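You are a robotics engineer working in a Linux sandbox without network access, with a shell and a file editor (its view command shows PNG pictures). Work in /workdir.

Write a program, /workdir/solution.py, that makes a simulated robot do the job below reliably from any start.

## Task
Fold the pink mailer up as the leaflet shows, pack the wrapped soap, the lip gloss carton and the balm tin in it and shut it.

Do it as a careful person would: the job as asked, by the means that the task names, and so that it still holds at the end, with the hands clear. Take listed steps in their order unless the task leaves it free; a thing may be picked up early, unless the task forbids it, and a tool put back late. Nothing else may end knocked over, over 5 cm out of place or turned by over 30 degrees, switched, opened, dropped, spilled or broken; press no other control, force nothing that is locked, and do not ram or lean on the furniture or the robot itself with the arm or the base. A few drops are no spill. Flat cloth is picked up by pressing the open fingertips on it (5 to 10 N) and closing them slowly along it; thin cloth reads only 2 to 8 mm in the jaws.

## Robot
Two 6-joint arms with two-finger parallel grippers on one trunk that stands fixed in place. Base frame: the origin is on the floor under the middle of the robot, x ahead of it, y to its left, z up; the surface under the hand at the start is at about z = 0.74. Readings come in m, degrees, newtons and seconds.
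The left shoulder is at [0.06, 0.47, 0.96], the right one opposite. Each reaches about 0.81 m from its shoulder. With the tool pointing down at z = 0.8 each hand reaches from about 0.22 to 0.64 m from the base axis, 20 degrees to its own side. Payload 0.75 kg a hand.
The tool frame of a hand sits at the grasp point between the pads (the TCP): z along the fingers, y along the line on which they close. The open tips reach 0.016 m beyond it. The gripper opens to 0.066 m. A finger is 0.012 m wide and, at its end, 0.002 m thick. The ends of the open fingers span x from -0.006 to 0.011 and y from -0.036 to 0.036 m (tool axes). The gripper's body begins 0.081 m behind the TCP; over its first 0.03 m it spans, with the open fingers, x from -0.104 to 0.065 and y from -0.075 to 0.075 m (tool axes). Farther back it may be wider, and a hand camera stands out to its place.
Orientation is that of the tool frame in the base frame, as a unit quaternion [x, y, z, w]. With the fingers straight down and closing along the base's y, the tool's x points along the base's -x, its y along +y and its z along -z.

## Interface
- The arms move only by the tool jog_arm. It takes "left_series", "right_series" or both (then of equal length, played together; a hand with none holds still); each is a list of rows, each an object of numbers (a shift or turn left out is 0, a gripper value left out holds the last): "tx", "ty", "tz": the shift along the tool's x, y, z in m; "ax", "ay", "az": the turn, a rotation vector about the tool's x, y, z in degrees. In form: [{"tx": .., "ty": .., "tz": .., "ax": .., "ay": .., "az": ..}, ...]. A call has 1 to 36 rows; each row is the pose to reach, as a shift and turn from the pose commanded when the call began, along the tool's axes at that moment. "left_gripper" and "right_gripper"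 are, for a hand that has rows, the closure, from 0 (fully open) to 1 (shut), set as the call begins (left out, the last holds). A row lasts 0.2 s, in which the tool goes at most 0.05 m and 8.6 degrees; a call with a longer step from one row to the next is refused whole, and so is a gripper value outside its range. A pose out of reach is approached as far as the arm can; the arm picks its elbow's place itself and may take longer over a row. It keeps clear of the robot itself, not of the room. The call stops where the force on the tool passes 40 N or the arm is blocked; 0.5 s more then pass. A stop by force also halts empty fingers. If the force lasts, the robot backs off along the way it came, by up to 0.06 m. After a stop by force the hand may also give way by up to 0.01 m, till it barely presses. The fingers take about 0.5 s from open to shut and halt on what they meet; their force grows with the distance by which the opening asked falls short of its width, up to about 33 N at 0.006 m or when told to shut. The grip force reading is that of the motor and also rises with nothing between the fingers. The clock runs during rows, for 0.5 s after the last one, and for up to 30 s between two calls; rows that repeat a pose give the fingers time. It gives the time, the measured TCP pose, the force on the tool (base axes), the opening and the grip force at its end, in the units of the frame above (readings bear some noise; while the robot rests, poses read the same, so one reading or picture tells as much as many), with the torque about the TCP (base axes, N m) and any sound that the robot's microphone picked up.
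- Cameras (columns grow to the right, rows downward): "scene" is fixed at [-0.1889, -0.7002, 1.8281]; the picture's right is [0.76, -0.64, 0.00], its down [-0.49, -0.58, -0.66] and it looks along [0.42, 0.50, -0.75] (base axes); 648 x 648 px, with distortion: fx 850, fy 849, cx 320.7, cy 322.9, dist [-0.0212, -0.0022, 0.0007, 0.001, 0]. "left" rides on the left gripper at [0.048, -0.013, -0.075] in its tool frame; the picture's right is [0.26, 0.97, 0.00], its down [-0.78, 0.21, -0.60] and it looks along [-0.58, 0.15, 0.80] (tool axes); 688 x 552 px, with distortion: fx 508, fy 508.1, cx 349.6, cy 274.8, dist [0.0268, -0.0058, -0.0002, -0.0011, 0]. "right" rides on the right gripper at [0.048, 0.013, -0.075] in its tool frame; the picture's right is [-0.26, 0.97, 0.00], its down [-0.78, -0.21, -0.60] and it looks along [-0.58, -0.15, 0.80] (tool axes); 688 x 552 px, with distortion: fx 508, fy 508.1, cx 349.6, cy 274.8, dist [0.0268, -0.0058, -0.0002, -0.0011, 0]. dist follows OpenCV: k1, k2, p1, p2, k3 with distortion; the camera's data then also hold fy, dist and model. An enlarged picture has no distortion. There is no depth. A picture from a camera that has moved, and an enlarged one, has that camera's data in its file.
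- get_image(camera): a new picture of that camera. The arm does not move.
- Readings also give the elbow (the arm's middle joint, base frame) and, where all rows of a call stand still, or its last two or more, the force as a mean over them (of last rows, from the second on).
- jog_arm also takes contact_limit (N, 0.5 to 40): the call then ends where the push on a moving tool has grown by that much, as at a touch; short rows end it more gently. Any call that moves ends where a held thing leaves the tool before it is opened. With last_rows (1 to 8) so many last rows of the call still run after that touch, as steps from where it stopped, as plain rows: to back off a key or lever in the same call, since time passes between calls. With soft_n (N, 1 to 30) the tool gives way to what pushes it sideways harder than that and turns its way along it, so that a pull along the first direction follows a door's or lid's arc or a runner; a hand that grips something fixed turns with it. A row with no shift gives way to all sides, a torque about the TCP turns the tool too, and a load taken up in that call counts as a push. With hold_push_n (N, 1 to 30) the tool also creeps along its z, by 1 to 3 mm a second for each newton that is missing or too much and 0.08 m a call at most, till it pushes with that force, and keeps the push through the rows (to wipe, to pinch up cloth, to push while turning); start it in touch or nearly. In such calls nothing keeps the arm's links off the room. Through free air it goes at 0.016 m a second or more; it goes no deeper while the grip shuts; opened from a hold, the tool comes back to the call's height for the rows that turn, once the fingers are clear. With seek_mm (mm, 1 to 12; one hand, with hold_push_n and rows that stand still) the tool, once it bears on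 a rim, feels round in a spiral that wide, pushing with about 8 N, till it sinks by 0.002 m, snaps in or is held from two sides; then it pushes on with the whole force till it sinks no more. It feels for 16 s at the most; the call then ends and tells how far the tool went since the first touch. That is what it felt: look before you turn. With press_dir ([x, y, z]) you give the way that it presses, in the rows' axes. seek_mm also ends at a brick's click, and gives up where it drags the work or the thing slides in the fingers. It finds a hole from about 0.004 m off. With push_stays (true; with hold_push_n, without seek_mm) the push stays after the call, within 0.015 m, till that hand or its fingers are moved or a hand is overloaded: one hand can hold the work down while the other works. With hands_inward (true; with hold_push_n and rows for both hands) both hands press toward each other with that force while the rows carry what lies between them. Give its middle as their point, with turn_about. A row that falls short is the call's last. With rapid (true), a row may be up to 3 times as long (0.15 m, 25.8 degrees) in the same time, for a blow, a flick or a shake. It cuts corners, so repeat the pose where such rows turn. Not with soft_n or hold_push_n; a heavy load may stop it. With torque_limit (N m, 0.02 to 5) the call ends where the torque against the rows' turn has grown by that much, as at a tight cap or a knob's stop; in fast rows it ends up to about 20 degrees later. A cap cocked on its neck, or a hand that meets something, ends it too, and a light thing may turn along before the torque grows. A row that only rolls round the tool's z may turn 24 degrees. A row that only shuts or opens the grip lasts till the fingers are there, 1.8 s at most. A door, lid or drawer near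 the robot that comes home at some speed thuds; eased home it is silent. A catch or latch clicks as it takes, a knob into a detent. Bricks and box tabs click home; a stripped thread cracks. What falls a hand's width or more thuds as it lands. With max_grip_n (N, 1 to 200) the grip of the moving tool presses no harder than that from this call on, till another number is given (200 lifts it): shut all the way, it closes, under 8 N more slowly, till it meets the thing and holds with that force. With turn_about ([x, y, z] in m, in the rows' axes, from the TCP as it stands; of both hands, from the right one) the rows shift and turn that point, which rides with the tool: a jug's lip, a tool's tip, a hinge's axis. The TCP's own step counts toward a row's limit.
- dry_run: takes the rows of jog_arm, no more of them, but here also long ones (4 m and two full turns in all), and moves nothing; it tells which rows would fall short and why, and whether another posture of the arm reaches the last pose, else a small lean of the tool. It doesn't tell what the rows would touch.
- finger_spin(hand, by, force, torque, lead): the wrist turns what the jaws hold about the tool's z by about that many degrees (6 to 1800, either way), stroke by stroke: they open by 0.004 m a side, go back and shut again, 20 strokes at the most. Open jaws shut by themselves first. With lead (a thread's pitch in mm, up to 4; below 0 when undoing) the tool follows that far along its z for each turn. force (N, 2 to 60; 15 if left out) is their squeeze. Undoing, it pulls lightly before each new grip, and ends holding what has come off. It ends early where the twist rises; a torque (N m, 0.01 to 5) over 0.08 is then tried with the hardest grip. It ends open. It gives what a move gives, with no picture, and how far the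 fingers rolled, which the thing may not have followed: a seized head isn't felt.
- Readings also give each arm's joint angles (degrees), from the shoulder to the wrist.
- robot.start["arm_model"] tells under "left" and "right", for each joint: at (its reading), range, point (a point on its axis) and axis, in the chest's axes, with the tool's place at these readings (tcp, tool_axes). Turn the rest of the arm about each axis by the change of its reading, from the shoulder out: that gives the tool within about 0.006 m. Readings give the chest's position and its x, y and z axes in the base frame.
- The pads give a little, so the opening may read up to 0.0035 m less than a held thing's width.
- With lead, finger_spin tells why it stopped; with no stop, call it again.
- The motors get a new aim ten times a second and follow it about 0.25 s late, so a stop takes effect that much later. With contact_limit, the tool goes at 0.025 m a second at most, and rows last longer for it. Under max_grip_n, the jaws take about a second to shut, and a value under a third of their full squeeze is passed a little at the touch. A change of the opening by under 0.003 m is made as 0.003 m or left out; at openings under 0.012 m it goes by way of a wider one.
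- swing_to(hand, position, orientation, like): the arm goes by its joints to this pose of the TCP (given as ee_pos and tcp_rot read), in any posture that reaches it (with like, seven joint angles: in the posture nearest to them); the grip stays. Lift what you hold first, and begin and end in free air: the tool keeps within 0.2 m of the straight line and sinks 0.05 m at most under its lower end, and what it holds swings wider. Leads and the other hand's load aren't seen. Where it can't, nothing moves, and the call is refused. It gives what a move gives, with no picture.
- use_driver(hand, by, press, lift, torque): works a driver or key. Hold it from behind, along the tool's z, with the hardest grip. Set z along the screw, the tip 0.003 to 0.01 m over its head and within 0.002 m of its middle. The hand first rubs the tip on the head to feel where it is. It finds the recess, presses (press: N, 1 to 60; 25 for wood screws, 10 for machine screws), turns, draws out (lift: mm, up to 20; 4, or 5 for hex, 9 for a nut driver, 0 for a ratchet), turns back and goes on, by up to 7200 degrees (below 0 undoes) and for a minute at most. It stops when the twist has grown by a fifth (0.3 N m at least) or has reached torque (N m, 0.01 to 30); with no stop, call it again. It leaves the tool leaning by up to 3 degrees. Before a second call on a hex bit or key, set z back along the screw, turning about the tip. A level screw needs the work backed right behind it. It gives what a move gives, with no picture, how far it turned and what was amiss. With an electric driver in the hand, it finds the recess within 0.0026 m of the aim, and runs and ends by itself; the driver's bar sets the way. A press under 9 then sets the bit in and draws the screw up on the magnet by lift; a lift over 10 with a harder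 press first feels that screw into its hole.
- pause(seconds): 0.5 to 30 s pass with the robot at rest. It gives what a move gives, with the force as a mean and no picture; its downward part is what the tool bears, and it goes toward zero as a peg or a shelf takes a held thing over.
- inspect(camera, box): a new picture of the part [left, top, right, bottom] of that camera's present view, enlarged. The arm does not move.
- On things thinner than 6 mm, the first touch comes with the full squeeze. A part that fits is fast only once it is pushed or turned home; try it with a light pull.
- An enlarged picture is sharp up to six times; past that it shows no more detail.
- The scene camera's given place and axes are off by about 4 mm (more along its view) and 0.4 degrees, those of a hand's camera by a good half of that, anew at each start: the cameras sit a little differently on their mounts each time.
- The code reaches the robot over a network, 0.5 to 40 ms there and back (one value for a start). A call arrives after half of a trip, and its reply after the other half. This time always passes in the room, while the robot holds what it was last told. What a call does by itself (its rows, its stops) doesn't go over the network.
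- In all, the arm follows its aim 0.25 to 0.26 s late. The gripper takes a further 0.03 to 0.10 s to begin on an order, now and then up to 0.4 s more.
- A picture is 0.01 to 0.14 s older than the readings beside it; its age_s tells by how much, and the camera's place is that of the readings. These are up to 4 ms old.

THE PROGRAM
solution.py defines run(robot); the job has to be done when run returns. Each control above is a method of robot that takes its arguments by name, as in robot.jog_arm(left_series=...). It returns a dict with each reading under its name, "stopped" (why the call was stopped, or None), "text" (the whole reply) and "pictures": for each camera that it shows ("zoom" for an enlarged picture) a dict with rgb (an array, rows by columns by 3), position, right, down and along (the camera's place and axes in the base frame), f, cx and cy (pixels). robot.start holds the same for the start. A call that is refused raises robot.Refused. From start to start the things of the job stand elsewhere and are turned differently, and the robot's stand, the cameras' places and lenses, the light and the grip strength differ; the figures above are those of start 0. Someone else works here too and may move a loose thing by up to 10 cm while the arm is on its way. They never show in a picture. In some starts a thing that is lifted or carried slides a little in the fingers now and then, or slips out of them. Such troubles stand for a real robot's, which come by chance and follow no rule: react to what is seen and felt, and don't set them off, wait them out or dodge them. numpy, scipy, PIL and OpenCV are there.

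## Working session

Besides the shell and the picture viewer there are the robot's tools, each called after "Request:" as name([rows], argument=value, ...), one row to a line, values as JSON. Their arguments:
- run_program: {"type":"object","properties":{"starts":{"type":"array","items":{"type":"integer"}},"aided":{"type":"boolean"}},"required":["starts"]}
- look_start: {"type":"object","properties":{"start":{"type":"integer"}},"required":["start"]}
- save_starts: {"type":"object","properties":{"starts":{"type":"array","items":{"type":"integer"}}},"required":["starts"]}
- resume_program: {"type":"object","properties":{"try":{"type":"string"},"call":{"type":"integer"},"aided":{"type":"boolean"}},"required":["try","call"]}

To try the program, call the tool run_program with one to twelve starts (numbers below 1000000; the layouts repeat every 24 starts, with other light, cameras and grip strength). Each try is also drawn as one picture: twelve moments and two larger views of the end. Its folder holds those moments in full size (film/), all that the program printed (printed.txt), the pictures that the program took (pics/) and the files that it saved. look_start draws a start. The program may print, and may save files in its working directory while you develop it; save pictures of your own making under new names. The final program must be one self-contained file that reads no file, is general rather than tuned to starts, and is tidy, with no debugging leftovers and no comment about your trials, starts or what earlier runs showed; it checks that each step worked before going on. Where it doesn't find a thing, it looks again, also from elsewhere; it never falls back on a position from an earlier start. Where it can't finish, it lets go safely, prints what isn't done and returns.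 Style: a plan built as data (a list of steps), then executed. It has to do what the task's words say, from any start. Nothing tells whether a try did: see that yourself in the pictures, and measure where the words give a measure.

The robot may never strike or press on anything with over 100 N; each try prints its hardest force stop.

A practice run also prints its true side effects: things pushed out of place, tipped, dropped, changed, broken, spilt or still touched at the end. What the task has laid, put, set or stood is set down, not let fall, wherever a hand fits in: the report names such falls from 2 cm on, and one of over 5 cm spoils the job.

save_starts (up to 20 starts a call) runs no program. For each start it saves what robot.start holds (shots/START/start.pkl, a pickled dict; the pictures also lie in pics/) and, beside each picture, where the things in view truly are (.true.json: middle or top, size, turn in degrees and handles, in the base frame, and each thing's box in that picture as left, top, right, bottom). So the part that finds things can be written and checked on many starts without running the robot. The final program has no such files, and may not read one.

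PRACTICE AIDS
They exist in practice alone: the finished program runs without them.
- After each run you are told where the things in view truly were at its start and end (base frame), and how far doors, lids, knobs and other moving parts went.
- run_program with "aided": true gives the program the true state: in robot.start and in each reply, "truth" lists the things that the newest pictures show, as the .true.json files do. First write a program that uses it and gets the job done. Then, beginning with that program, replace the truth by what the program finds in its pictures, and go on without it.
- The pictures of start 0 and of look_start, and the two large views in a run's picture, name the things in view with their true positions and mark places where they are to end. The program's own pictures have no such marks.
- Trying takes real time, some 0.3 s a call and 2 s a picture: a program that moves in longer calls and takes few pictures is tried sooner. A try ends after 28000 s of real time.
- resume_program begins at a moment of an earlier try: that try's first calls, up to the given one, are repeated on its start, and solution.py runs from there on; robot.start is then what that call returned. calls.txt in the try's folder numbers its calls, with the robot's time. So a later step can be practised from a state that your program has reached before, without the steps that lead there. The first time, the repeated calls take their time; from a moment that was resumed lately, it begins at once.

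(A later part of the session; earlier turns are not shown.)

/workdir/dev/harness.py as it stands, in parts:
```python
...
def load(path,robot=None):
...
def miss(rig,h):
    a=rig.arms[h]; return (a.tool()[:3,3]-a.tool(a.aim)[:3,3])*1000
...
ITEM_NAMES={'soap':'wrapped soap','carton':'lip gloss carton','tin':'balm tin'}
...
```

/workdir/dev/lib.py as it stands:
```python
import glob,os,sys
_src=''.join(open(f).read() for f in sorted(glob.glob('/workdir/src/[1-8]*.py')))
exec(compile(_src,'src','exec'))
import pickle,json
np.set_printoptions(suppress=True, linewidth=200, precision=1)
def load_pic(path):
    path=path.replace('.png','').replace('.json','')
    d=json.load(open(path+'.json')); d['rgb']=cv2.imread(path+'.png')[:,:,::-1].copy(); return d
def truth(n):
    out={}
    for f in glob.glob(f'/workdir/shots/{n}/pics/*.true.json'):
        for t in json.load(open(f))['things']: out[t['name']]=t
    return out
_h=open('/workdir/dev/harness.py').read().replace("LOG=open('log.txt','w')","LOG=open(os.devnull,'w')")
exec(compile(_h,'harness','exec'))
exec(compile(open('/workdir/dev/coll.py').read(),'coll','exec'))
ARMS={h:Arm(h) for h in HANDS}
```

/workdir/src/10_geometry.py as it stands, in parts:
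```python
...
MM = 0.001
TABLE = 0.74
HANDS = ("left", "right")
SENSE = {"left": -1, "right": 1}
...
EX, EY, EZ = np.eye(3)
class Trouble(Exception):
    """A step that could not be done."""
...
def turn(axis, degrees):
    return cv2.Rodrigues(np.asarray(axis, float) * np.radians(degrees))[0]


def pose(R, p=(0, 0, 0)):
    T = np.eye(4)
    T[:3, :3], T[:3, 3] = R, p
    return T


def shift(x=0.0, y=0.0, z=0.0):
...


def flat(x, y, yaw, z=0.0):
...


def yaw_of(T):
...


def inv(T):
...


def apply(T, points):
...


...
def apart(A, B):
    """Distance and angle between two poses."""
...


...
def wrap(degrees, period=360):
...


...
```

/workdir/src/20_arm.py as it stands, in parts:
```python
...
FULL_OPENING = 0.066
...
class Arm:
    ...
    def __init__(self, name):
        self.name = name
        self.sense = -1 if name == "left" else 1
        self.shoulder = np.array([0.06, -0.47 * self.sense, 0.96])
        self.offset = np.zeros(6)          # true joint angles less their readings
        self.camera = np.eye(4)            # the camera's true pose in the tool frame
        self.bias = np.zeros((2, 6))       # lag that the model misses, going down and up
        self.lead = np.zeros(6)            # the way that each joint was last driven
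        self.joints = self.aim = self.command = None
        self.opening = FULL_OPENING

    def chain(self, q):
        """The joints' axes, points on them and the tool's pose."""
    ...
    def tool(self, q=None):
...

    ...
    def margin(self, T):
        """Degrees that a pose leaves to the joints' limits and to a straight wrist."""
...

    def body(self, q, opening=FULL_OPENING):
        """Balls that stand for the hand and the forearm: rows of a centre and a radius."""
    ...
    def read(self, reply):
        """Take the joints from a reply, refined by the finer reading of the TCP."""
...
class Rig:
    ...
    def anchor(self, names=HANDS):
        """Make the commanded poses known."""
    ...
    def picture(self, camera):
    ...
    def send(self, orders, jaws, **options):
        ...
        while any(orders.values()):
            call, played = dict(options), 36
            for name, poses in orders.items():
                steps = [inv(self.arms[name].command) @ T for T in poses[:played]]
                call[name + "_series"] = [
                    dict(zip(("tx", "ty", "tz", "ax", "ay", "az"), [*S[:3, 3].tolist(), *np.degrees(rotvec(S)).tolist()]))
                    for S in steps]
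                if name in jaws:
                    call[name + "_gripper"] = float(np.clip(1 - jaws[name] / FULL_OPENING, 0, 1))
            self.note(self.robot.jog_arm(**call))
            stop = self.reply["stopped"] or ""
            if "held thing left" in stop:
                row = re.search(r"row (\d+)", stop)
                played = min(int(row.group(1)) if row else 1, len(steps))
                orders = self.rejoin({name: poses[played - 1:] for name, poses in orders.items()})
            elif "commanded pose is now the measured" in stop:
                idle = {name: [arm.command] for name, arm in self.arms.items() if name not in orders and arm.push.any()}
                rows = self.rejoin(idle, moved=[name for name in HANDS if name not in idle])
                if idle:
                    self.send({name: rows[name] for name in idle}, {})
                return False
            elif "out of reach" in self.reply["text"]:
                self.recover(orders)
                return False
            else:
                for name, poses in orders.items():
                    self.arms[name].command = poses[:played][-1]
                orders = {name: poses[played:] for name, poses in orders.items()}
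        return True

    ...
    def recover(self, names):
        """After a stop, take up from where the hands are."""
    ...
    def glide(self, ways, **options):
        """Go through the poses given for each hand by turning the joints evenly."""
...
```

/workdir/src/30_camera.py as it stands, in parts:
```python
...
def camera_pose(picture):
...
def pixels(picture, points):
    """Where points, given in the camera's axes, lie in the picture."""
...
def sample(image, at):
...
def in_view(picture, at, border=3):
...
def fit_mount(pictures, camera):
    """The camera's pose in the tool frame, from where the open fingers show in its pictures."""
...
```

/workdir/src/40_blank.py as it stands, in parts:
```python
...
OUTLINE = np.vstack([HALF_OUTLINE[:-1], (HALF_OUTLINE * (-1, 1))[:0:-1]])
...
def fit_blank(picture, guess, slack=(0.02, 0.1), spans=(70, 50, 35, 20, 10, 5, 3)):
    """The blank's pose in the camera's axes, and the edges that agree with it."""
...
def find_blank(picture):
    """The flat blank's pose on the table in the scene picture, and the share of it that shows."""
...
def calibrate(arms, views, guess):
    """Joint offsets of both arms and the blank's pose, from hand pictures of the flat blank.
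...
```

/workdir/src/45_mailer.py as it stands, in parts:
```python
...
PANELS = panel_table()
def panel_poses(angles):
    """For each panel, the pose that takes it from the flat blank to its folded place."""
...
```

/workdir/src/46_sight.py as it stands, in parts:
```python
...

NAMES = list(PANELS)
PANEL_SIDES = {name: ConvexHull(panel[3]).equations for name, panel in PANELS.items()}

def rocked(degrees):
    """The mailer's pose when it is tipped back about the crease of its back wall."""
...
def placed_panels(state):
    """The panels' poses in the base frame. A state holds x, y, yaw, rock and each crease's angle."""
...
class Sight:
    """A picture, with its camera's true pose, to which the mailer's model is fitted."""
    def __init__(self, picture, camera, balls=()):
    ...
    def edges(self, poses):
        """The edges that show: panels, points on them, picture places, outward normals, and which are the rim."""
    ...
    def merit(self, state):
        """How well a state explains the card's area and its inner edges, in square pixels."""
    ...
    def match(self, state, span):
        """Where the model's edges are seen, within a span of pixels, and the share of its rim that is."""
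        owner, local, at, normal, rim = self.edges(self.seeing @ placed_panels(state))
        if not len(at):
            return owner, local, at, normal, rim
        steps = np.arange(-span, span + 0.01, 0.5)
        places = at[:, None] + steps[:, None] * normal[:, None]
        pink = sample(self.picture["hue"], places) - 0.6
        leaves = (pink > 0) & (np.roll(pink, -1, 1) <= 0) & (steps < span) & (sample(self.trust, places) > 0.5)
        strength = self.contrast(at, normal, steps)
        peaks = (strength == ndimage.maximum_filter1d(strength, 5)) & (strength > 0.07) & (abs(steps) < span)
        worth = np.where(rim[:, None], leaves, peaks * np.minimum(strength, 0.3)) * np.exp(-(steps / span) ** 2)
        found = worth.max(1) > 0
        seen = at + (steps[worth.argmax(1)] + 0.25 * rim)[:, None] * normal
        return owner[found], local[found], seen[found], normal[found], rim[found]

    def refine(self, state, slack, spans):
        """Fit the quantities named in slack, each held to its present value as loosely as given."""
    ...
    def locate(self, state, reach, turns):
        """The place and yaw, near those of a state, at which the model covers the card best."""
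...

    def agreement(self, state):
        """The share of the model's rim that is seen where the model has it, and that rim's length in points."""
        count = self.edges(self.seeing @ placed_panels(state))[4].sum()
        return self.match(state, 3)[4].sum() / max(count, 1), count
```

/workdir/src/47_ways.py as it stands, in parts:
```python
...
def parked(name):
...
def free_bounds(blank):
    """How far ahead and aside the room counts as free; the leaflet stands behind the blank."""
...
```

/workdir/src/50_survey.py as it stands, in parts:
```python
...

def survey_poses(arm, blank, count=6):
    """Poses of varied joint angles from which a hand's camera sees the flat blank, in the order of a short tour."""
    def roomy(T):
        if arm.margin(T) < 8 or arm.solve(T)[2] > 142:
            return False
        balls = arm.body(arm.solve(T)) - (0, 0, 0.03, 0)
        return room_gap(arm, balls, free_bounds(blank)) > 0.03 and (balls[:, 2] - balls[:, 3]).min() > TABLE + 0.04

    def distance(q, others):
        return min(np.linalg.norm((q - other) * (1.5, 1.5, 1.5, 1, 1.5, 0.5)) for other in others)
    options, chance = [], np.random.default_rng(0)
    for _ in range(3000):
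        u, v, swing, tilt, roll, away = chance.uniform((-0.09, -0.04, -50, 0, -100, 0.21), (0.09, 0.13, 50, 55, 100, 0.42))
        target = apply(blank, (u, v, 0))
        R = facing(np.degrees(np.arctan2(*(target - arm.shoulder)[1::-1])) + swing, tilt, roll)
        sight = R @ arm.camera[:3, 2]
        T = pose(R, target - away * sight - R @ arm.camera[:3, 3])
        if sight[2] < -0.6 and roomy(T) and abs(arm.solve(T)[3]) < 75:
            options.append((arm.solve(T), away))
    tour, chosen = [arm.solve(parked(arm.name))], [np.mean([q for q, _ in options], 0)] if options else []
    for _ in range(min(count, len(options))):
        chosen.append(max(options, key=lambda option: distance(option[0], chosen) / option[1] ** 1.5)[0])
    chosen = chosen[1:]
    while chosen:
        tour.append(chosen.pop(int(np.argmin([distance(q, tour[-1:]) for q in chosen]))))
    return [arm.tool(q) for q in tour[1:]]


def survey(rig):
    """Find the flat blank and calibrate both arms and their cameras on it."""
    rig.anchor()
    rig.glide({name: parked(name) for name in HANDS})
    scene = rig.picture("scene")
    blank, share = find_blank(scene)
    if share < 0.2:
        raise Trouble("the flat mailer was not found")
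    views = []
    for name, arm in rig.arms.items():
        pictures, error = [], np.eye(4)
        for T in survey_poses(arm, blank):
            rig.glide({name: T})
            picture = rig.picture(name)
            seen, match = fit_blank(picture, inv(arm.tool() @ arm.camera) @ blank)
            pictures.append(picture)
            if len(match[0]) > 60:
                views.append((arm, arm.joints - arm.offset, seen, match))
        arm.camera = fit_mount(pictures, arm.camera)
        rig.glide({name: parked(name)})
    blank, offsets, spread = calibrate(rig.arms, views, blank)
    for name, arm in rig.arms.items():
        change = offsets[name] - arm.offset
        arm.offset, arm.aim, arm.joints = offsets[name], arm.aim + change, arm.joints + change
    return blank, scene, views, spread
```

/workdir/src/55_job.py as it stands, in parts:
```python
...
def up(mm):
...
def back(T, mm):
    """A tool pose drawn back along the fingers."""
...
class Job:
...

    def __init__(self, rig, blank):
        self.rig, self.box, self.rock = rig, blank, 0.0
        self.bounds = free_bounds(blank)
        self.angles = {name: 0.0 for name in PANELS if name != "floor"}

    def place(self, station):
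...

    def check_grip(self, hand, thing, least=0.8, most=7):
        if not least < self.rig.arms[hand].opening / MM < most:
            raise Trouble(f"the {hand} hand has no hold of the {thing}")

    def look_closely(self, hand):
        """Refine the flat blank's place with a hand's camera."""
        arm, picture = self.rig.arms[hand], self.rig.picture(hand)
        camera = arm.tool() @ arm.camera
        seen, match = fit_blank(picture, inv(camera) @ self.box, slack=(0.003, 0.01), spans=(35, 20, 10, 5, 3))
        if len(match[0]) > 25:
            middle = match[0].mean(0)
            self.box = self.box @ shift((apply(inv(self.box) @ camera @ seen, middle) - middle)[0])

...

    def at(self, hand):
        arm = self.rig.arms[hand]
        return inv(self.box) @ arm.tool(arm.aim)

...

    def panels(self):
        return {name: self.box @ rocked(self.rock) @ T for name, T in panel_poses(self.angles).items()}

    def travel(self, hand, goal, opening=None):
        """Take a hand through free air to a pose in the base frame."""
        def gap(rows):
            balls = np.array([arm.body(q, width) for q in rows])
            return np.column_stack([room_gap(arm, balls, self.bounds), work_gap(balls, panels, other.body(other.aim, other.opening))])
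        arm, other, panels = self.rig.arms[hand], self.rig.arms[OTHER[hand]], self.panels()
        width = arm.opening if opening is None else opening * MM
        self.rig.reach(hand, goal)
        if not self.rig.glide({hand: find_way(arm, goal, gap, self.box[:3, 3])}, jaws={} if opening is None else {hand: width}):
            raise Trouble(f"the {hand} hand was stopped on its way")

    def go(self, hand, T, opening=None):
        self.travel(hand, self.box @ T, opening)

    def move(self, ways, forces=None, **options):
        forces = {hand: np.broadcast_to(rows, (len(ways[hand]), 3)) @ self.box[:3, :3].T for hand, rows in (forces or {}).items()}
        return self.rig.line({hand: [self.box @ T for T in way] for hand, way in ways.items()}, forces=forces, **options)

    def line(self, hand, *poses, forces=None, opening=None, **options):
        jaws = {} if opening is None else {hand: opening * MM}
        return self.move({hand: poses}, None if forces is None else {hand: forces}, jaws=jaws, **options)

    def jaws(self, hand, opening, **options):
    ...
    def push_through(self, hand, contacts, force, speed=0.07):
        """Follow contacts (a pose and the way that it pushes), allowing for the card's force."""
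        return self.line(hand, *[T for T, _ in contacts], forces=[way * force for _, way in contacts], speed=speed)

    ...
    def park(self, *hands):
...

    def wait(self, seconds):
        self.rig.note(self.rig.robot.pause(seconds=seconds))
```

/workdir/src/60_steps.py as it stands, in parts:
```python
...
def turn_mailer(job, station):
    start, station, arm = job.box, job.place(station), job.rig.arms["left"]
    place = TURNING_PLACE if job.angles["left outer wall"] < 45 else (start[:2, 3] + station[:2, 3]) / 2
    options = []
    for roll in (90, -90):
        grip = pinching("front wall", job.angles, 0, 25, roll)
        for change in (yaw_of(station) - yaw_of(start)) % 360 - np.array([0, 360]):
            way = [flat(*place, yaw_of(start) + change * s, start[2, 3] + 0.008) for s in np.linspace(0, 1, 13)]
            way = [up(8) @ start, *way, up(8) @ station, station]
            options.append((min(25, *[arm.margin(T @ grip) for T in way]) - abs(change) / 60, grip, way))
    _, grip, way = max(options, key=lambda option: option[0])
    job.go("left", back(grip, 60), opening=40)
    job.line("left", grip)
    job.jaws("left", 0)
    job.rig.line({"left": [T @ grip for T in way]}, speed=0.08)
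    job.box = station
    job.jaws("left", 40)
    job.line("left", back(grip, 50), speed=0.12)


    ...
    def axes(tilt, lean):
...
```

View /tmp/m.png

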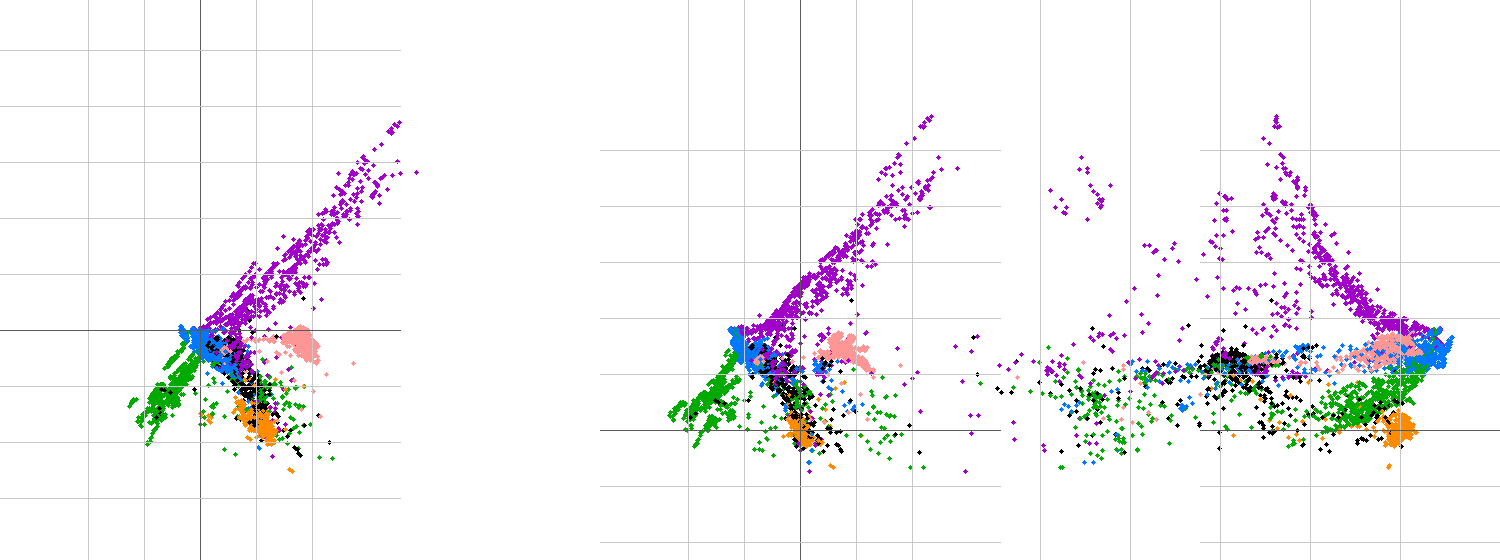

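```bash
cd /workdir; cat > src/48_items.py <<'E'
# ---------------------------------------------------------------- finding the things to pack

def oblong(length, width):
    return np.array([(-1, -1), (1, -1), (1, 1), (-1, 1)]) * (length / 2, width / 2) * MM


ITEM_OUTLINES = {"soap": oblong(75, 48), "carton": oblong(95, 22),
                 "tin": 24 * MM * np.array([turn(EZ, angle)[:2, 0] for angle in range(0, 360, 15)])}
ITEM_HEIGHT, BOARD_TOP = 18 * MM, TABLE + 6 * MM


def likeness(picture, item):
    """From -1 to 1, how much each pixel looks like an item; glare turns any of them white."""
    def rise(x, low, high):
        return np.clip((x - low) / (high - low), 0, 1)
    smooth = cv2.GaussianBlur(picture["rgb"].astype(np.float32), (0, 0), 0.8) + 8
    red, blue = np.log(smooth[..., 0] / smooth[..., 1]), np.log(smooth[..., 2] / smooth[..., 1])
    light = smooth.max(2) / np.percentile(smooth.max(2), 92)
    white = rise(blue, -0.29, -0.2) * rise(red, 0.3, 0.22) * rise(light, 0.5, 0.68)
    green = rise(red, 0.0, -0.06) * rise(light, 0.12, 0.2)
    purple = rise(blue - 0.6 * red, -0.03, 0.04) * rise(red, 0.06, 0.16)
    alike = {"soap": np.maximum(green, white * (1 - purple)), "carton": np.maximum(purple, white * (1 - green)),
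             "tin": white * (1 - np.maximum(green, purple))}[item]
    return (2 * cv2.morphologyEx(alike, cv2.MORPH_CLOSE, np.ones((5, 5))) - 1).astype(np.float32)


def spot(picture, camera, item, middle, reach, yaws):
    """The best place for an item's top within a reach (x, y) of a middle: how sure it is (up to 1), x, y and yaw."""
    step = max(reach) / 130 + 0.6 * MM
    half, counts = int(0.075 / step), (np.array(reach) / step).astype(int)
    grid = np.stack(np.meshgrid(*[np.arange(-n - half, n + half + 1) * step for n in counts], [0], indexing="ij"), -1)[:, :, 0]
    seen = apply(inv(camera), middle + grid)
    at = pixels(picture, seen)
    view = sample(likeness(picture, item), at) * (in_view(picture, at) & (seen[..., 2] > 0.02))
    way = camera[:3, 3] - middle
    foot = way[:2] / way[2] * ITEM_HEIGHT * (item != "tin")
    best = (-1, *middle[:2], 0)
    for yaw in yaws[:1] if item == "tin" else yaws:
        top = ITEM_OUTLINES[item] @ turn(EZ, yaw)[:2, :2].T
        shapes = np.zeros((2, 2 * half + 1, 2 * half + 1), np.float32)
        for shape, corners in zip(shapes, (top, np.vstack([top, top + foot]))):
            cv2.fillConvexPoly(shape, cv2.convexHull(np.round((corners / step + half)[:, ::-1] * 16).astype(np.int32)), 1, shift=4)
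        inside, ring = shapes.sum(0), (cv2.distanceTransform((1 - shapes[1]).astype(np.uint8), cv2.DIST_L2, 3) < 0.009 / step) - shapes[1]
        fit = cv2.matchTemplate(view, (inside / inside.sum() - ring / ring.sum()) / 2, cv2.TM_CCORR)
        place = np.array(np.unravel_index(fit.argmax(), fit.shape))
        best = max(best, (fit.max(), *(middle[:2] + (place - counts) * step), yaw))
    return best


E
cat > /tmp/t.py <<'E'
exec(open('/workdir/dev/lib.py').read())
import time
for n in range(24):
  out=[]
  for cam in ('scene','right'):
    p=load_pic(f'shots/{n}/pics/000_{cam}'); t=truth(n)
    seen={x['name'] for x in json.load(open(f'shots/{n}/pics/000_{cam}.true.json'))['things']}
    for item,nm in ITEM_NAMES.items():
        t0=time.time()
        s,x,y,yaw=spot(p,camera_pose(p),item,np.array([0.45,-0.24,0.764]),(0.26,0.3),np.arange(0,180,6))
        e=np.hypot(x-t[nm]['centre'][0],y-t[nm]['centre'][1])*1000 if nm in t else 999
        out.append(f"{item[0]}{'*' if nm in seen else ' '}{s:.2f}/{min(e,99):2.0f}" + (f"/{abs(wrap(yaw-t[nm]['yaw'],180)):<2.0f}" if e<50 and item!='tin' else '   '))
    out.append('|')
  print(f'{n:2d}',*out,round(time.time()-t0,2))
E
python3 /tmp/t.py
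```

```text
 0 s*0.86/ 7/0  c*0.70/ 7/0  t 0.50/99    | s*0.22/25/90 c*0.20/99    t 0.11/99    | 0.04
 1 s*0.78/16/4  c*0.82/20/4  t*0.91/18    | s*0.52/14/4  c*0.54/14/2  t*0.92/16    | 0.04
 2 s*0.87/ 2/1  c*0.65/ 4/1  t*0.87/ 5    | s*0.83/10/1  c*0.90/ 9/1  t*0.91/ 7    | 0.04
 3 s*0.47/99    c*0.74/14/4  t*0.88/ 3    | s*0.90/14/2  c*0.81/10/2  t*0.92/ 9    | 0.04
 4 s*0.58/99    c*0.62/99    t*0.90/ 4    | s*0.84/ 5/2  c*0.78/ 1/2  t*0.49/ 6    | 0.04
 5 s*0.81/ 2/1  c*0.80/ 2/1  t*0.88/ 1    | s*0.47/99    c*0.53/99    t*0.93/18    | 0.04
 6 s*0.49/19/4  c*0.70/36/4  t*0.84/21    | s*0.87/11/2  c*0.82/17/4  t*0.83/17    | 0.04
 7 s*0.46/99    c*0.45/99    t*0.41/99    | s*0.85/16/2  c*0.88/20/2  t*0.61/23    | 0.04
 8 s*0.48/99    c*0.80/ 5/2  t*0.91/ 5    | s*0.52/99    c*0.76/22/2  t*0.88/17    | 0.04
 9 s*0.89/ 3/1  c*0.86/ 4/1  t*0.89/ 1    | s*0.32/99    c*0.61/13/5  t*0.67/ 4    | 0.04
10 s*0.68/13/3  c*0.50/99    t*0.60/11    | s*0.51/99    c*0.62/22/3  t*0.92/20    | 0.04
11 s*0.84/ 5/3  c*0.76/12/3  t*0.92/ 9    | s*0.47/99    c*0.28/92    t*0.92/ 1    | 0.04
12 s*0.83/ 4/4  c*0.66/ 5/4  t*0.88/ 5    | s*0.81/12/2  c*0.55/99    t*0.45/99    | 0.04
13 s*0.88/ 6/1  c*0.69/ 6/1  t*0.61/ 7    | s*0.72/ 7/1  c*0.58/99    t*0.42/99    | 0.04
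14 s*0.90/10/1  c*0.78/ 8/1  t*0.62/99    | s*0.86/15/1  c*0.72/14/1  t*0.87/14    | 0.04
15 s*0.90/ 4/2  c*0.89/ 4/2  t*0.90/ 1    | s*0.52/13/4  c*0.90/22/2  t*0.94/20    | 0.04
16 s*0.48/99    c*0.89/ 7/1  t*0.87/ 5    | s*0.80/17/7  c*0.89/15/1  t*0.86/15    | 0.04
17 s*0.91/ 3/3  c*0.75/ 2/3  t*0.93/ 2    | s*0.91/ 5/3  c*0.68/99    t*0.39/99    | 0.04
18 s*0.87/ 3/2  c*0.82/ 3/2  t*0.66/ 4    | s*0.46/99    c*0.82/19/2  t*0.32/99    | 0.04
19 s*0.90/ 3/1  c*0.85/ 3/1  t*0.92/ 4    | s*0.81/41/7  c*0.88/33/1  t*0.87/26    | 0.04
20 s*0.87/11/0  c*0.90/12/0  t*0.43/95    | s*0.91/30/0  c*0.82/28/0  t*0.74/31    | 0.04
21 s*0.87/14/2  c*0.87/16/2  t*0.89/15    | s*0.52/99    c*0.81/14/2  t*0.87/19    | 0.04
22 s*0.88/ 7/1  c*0.84/10/1  t*0.95/ 9    | s*0.41/99    c*0.79/28/7  t*0.82/34    | 0.04
23 s*0.42/99    c*0.39/99    t*0.28/99    | s*0.49/99    c*0.84/10/3  t*0.92/ 9    | 0.04
```

```bash
cd /workdir; python3 - <<'E'
p='src/48_items.py'; s=open(p).read()
s=s.replace("green = rise(red, 0.0, -0.06) * rise(light, 0.12, 0.2)","green = rise(red, 0.03, -0.04) * rise(blue + red, -0.08, -0.16) * rise(light, 0.12, 0.2)")
open(p,'w').write(s)

p='src/50_survey.py'; s=open(p).read()
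s=s.replace("def survey_poses(arm, blank, count=6):","def survey_poses(arm, blank, chance, count=6):")
s=s.replace("options, chance = [], np.random.default_rng(0)","options = []")
a=s.index('def survey(rig):')
s=s[:a]+'''def enlarged(rig, camera, points, margin):
    """An enlarged scene picture of some points and a margin round them."""
    whole = rig.robot.start["pictures"]["scene"]
    seen, size = apply(inv(camera), points), len(whole["rgb"])
    at = pixels(whole, seen)
    side = min(np.ptp(at, axis=0).max() + 2 * margin * whole["f"] / seen[:, 2].mean(), size)
    corner = np.clip((at.min(0) + at.max(0) - side) / 2, 0, size - side)
    return rig.robot.inspect(camera="scene", box=[int(x) for x in (*corner, *(corner + side))])["pictures"]["zoom"]


def blank_in_scene(rig):
    """The flat blank's pose as the scene camera has it; the hands get out of the way if they hide it."""
    for shifts in ((0, 0), (-0.07, 0.05), (0.08, 0.1)):
        rig.glide({name: shift(shifts[0], -SENSE[name] * shifts[1], shifts[1]) @ parked(name) for name in HANDS})
        blank, share = find_blank(rig.picture("scene"))
        if share > 0.2:
            return blank
    raise Trouble("the flat mailer was not found")


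def hand_views(rig, arm, blank, chance):
    """Views of the flat blank by a hand's camera, whose mount is measured on the way."""
    pictures, views = [], []
    for T in survey_poses(arm, blank, chance):
        rig.glide({arm.name: T})
        pictures.append(rig.picture(arm.name))
        seen, match = fit_blank(pictures[-1], inv(arm.tool() @ arm.camera) @ blank)
        if len(match[0]) > 60:
            views.append((arm, arm.joints - arm.offset, seen, match))
    if pictures:
        arm.camera = fit_mount(pictures, arm.camera)
    rig.glide({arm.name: parked(arm.name)})
    return views


def survey(rig):
    """Calibrate both arms and all cameras on the flat blank; give its pose and the scene camera's."""
    rig.anchor()
    chance, camera = np.random.default_rng(0), camera_pose(rig.robot.start["pictures"]["scene"])
    rough = blank_in_scene(rig)
    for _ in range(4):
        views = [hand_views(rig, arm, rough, chance) for arm in rig.arms.values()]
        before, rough = rough, blank_in_scene(rig)
        distance, angle = apart(before, rough)
        if distance > 0.003 or angle > 1 or min(map(len, views)) < 4:
            continue
        blank, offsets, spread = calibrate(rig.arms, sum(views, []), rough)
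        for name, arm in rig.arms.items():
            change = offsets[name] - arm.offset
            arm.offset, arm.aim, arm.joints = offsets[name], arm.aim + change, arm.joints + change
        rig.cal = (len(sum(views, [])), spread)  # dev
        if spread < 1:
            picture = enlarged(rig, camera, apply(rough, np.insert(OUTLINE, 2, 0, 1)), 0.02)
            seen, _ = fit_blank(picture, inv(camera) @ rough, slack=(0.003, 0.005), spans=(7, 4, 3))
            return blank, flat(*blank[:2, 3], yaw_of(blank), TABLE) @ inv(seen)
    raise Trouble("the arms could not be calibrated on the flat mailer")


'''
open(p,'w').write(s)

p='src/20_arm.py'; s=open(p).read()
s=s.replace("""                self.recover(orders)
                return False
""","""                self.recover(orders)
                return max(map(float, re.findall(r"short by ([\\d.]+) m", self.reply["text"])), default=1) < 0.007
""")
s=s.replace("""                    call[name + "_gripper"] =""","""                    self.arms[name].shut = jaws[name] < MM
                    call[name + "_gripper"] =""")
s=s.replace("        self.opening = FULL_OPENING\n","        self.opening, self.shut = FULL_OPENING, False\n")
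open(p,'w').write(s)

p='src/55_job.py'; s=open(p).read()
s=s.replace('''    def __init__(self, rig, blank):
        self.rig, self.box, self.rock = rig, blank, 0.0
        self.bounds = free_bounds(blank)
        self.angles = {name: 0.0 for name in PANELS if name != "floor"}
''','''    def __init__(self, rig, blank, camera):
        self.rig, self.box, self.rock, self.camera = rig, blank, 0.0, camera
        self.bounds = free_bounds(blank)
        self.angles = {name: 0.0 for name in PANELS if name != "floor"}
        self.loose = {name for name in self.angles if not name.endswith(("outer wall", "wall top", "inner wall"))}
        self.locked, self.packed, self.touched = set(), {}, False

    # ---- looking

    def state(self):
        return dict(self.angles, x=self.box[0, 3], y=self.box[1, 3], yaw=yaw_of(self.box), rock=self.rock)

    def panels(self):
        return dict(zip(PANELS, placed_panels(self.state())))

    def scene_sight(self, margin=0.1):
        corners = np.vstack([apply(T, np.insert(PANELS[name][3], 2, 0, 1)) for name, T in self.panels().items()])
        balls = [ball for arm in self.rig.arms.values() for ball in (
            *arm.body(arm.joints, arm.opening), *np.linspace([*arm.chain(arm.joints)[1][2], 0.05], [*arm.shoulder, 0.07], 6))]
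        return Sight(enlarged(self.rig, self.camera, corners, margin), self.camera, balls)

    def hand_picture(self, hand):
        """A picture by a hand's camera, and that camera's pose."""
        arm = self.rig.arms[hand]
        return self.rig.picture(hand), arm.tool() @ arm.camera

    def hover(self, hand, target, away):
        """Point a hand's camera at a place from as steeply above as the arm allows."""
        arm = self.rig.arms[hand]
        heading = np.degrees(np.arctan2(*(target - arm.shoulder)[1::-1]))
        poses = [pose(R, target - away * R @ arm.camera[:3, 2] - R @ arm.camera[:3, 3])
                 for R in (facing(heading, tilt) for tilt in range(-15, 50, 5))]
        self.travel(hand, max(poses, key=lambda T: min(arm.margin(T), 12)), 66)
        return self.hand_picture(hand)

    def sights(self):
        """Views of the mailer, from the scene camera and then from either hand."""
        yield self.scene_sight()
        yield self.scene_sight(0.3)
        for hand in HANDS:
            sight = Sight(*self.hover(hand, self.box[:3, 3], 0.5))
            self.park(hand)
            yield sight

    def look(self, *doubtful):
        """Find how the mailer lies and how its creases stand, doubting the named ones most."""
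        for sight in self.sights():
            state = self.state()
            for names in (doubtful, sorted({"rock", *doubtful, *self.loose})):
                slack = {**POSE_SLACK, **dict.fromkeys(self.loose, 3), **dict.fromkeys(names, 12)}
                state = sight.fit(state, slack, names)
                self.seen = sight, state  # dev
                if sight.agrees(state):
                    self.box = flat(state["x"], state["y"], state["yaw"], self.box[2, 3])
                    self.angles = {name: state[name] for name in self.angles}
                    self.rock = state["rock"] if state["rock"] > 8 else 0.0
                    return
        raise Trouble("the mailer could not be made out")

    def confirm(self):
        """Make sure that the mailer has not been moved while a hand was on its way to it."""
        sight, state = self.scene_sight(), self.state()
        seen = sight.refine(sight.locate(state, 0.13, range(-32, 33, 4)), POSE_SLACK, (12, 8, 5, 3))
        moved = np.hypot(seen["x"] - state["x"], seen["y"] - state["y"]) + 0.002 * abs(seen["yaw"] - state["yaw"])
        if moved > 0.008 and sight.merit(seen) > 1.02 * sight.merit(state):
            self.box = flat(seen["x"], seen["y"], seen["yaw"], self.box[2, 3])
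            raise Trouble("the mailer was moved")

    def look_closely(self, hand):
        """Refine the flat blank's place with a hand's camera."""
        picture, camera = self.hand_picture(hand)
        seen, match = fit_blank(picture, inv(camera) @ self.box, slack=(0.003, 0.01), spans=(35, 20, 10, 5, 3))
        if len(match[0]) > 25:
            middle = match[0].mean(0)
            self.box = self.box @ shift((apply(inv(self.box) @ camera @ seen, middle) - middle)[0])

    # ---- moving
''')
a=s.index('    def look_closely(self, hand):\n        """Refine the flat blank\'s place with a hand\'s camera."""\n        arm, picture'); b=s.index('    def at(self, hand):')
s=s[:a]+s[b:]
s=s.replace('''    def panels(self):
        return {name: self.box @ rocked(self.rock) @ T for name, T in panel_poses(self.angles).items()}

''','')
s=s.replace('''            raise Trouble(f"the {hand} hand was stopped on its way")

    def go(self, hand, T, opening=None):
        self.travel(hand, self.box @ T, opening)
''','''            raise Trouble(f"the {hand} hand was stopped on its way")
        self.check_place(hand, 14)

    def go(self, hand, T, opening=None):
        self.travel(hand, self.box @ T, opening)
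        if not self.touched:
            self.confirm()
''')
s=s.replace('''        return self.rig.line({hand: [self.box @ T for T in way] for hand, way in ways.items()}, forces=forces, **options)
''','''        self.touched = True
        if not self.rig.line({hand: [self.box @ T for T in way] for hand, way in ways.items()}, forces=forces, **options):
            raise Trouble(f"the {' and '.join(ways)} hand was stopped")
''')
s=s.replace('''    def check_grip(self''','''    def miss(self, hand):
        """How far a hand is from where it was sent, in mm along the base's axes."""
        arm = self.rig.arms[hand]
        return (arm.tool()[:3, 3] - arm.tool(arm.aim)[:3, 3]) / MM

    def check_place(self, hand, within):
        if np.linalg.norm(self.miss(hand)) > within:
            raise Trouble(f"something is in the {hand} hand's way")

    def take(self, hand, thing):
        """Shut a hand on the card."""
        self.check_place(hand, 12)
        self.jaws(hand, 0)
        self.check_grip(hand, thing)

    def check_grip(self''')
s=s.replace('''    def wait(self, seconds):''','''    def let_go(self):
        """Release what the hands hold, and take them away."""
        for hand in sorted(HANDS, key=lambda hand: self.rig.arms[hand].shut and self.rig.arms[hand].opening > MM):
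            arm = self.rig.arms[hand]
            if apart(arm.tool(), parked(hand))[0] < 0.03:
                continue
            self.rig.recover([hand])
            if arm.shut and arm.opening > MM:
                self.jaws(hand, arm.opening / MM + 22, max_grip_n=200)
            ways = [up(rise) @ back(arm.tool(arm.aim), draw) for draw, rise in ((50, 10), (30, 20), (10, 40), (0, 0))]
            self.rig.line({hand: max(ways, key=lambda T: min(arm.margin(T), 3))})
        for hand in HANDS:
            try:
                self.park(hand)
            except Trouble:
                self.rig.recover([hand])
                self.park(hand)

    def wait(self, seconds):''')
s=s.replace('''        return self.move({hand: poses}''','''        self.move({hand: poses}''').replace('''        return self.line(hand, *[T for T, _ in contacts]''','''        self.line(hand, *[T for T, _ in contacts]''')
open(p,'w').write(s)

p='src/46_sight.py'; s=open(p).read()
a=s.index('    def agreement(')
s=s[:a]+'''    def agrees(self, state):
        """Whether enough of the model's rim is seen where the model has it."""
        count = self.edges(self.seeing @ placed_panels(state))[4].sum()
        self.share = self.match(state, 3)[4].sum() / max(count, 1), count  # dev
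        return count > 50 and self.match(state, 3)[4].sum() > 0.65 * count


'''
s=s.replace("NAMES = list(PANELS)\n",'POSE_SLACK = {"x": 0.03, "y": 0.03, "yaw": 10}\n')
s=s.replace("Where the model's edges are seen, within a span of pixels, and the share of its rim that is.","Where the model's edges are seen, within a span of pixels.")
open(p,'w').write(s)
E
python3 /tmp/t.py | awk '{print}' | grep -E '^(13|18|20|14| 6)'
```

```text
 6 s*0.51/16/4  c*0.70/36/4  t*0.84/21    | s*0.88/11/2  c*0.82/17/4  t*0.83/17    | 0.04
13 s*0.90/ 6/1  c*0.76/ 6/1  t*0.87/ 7    | s*0.72/ 7/1  c*0.58/99    t*0.42/99    | 0.04
14 s*0.91/ 8/1  c*0.78/ 8/1  t*0.68/99    | s*0.87/15/1  c*0.72/14/1  t*0.87/14    | 0.04
18 s*0.86/ 3/2  c*0.82/ 3/2  t*0.73/ 4    | s*0.79/16/2  c*0.82/19/2  t*0.93/25    | 0.04
20 s*0.86/11/0  c*0.90/12/0  t*0.85/10    | s*0.91/30/0  c*0.82/28/0  t*0.75/31    | 0.04
```

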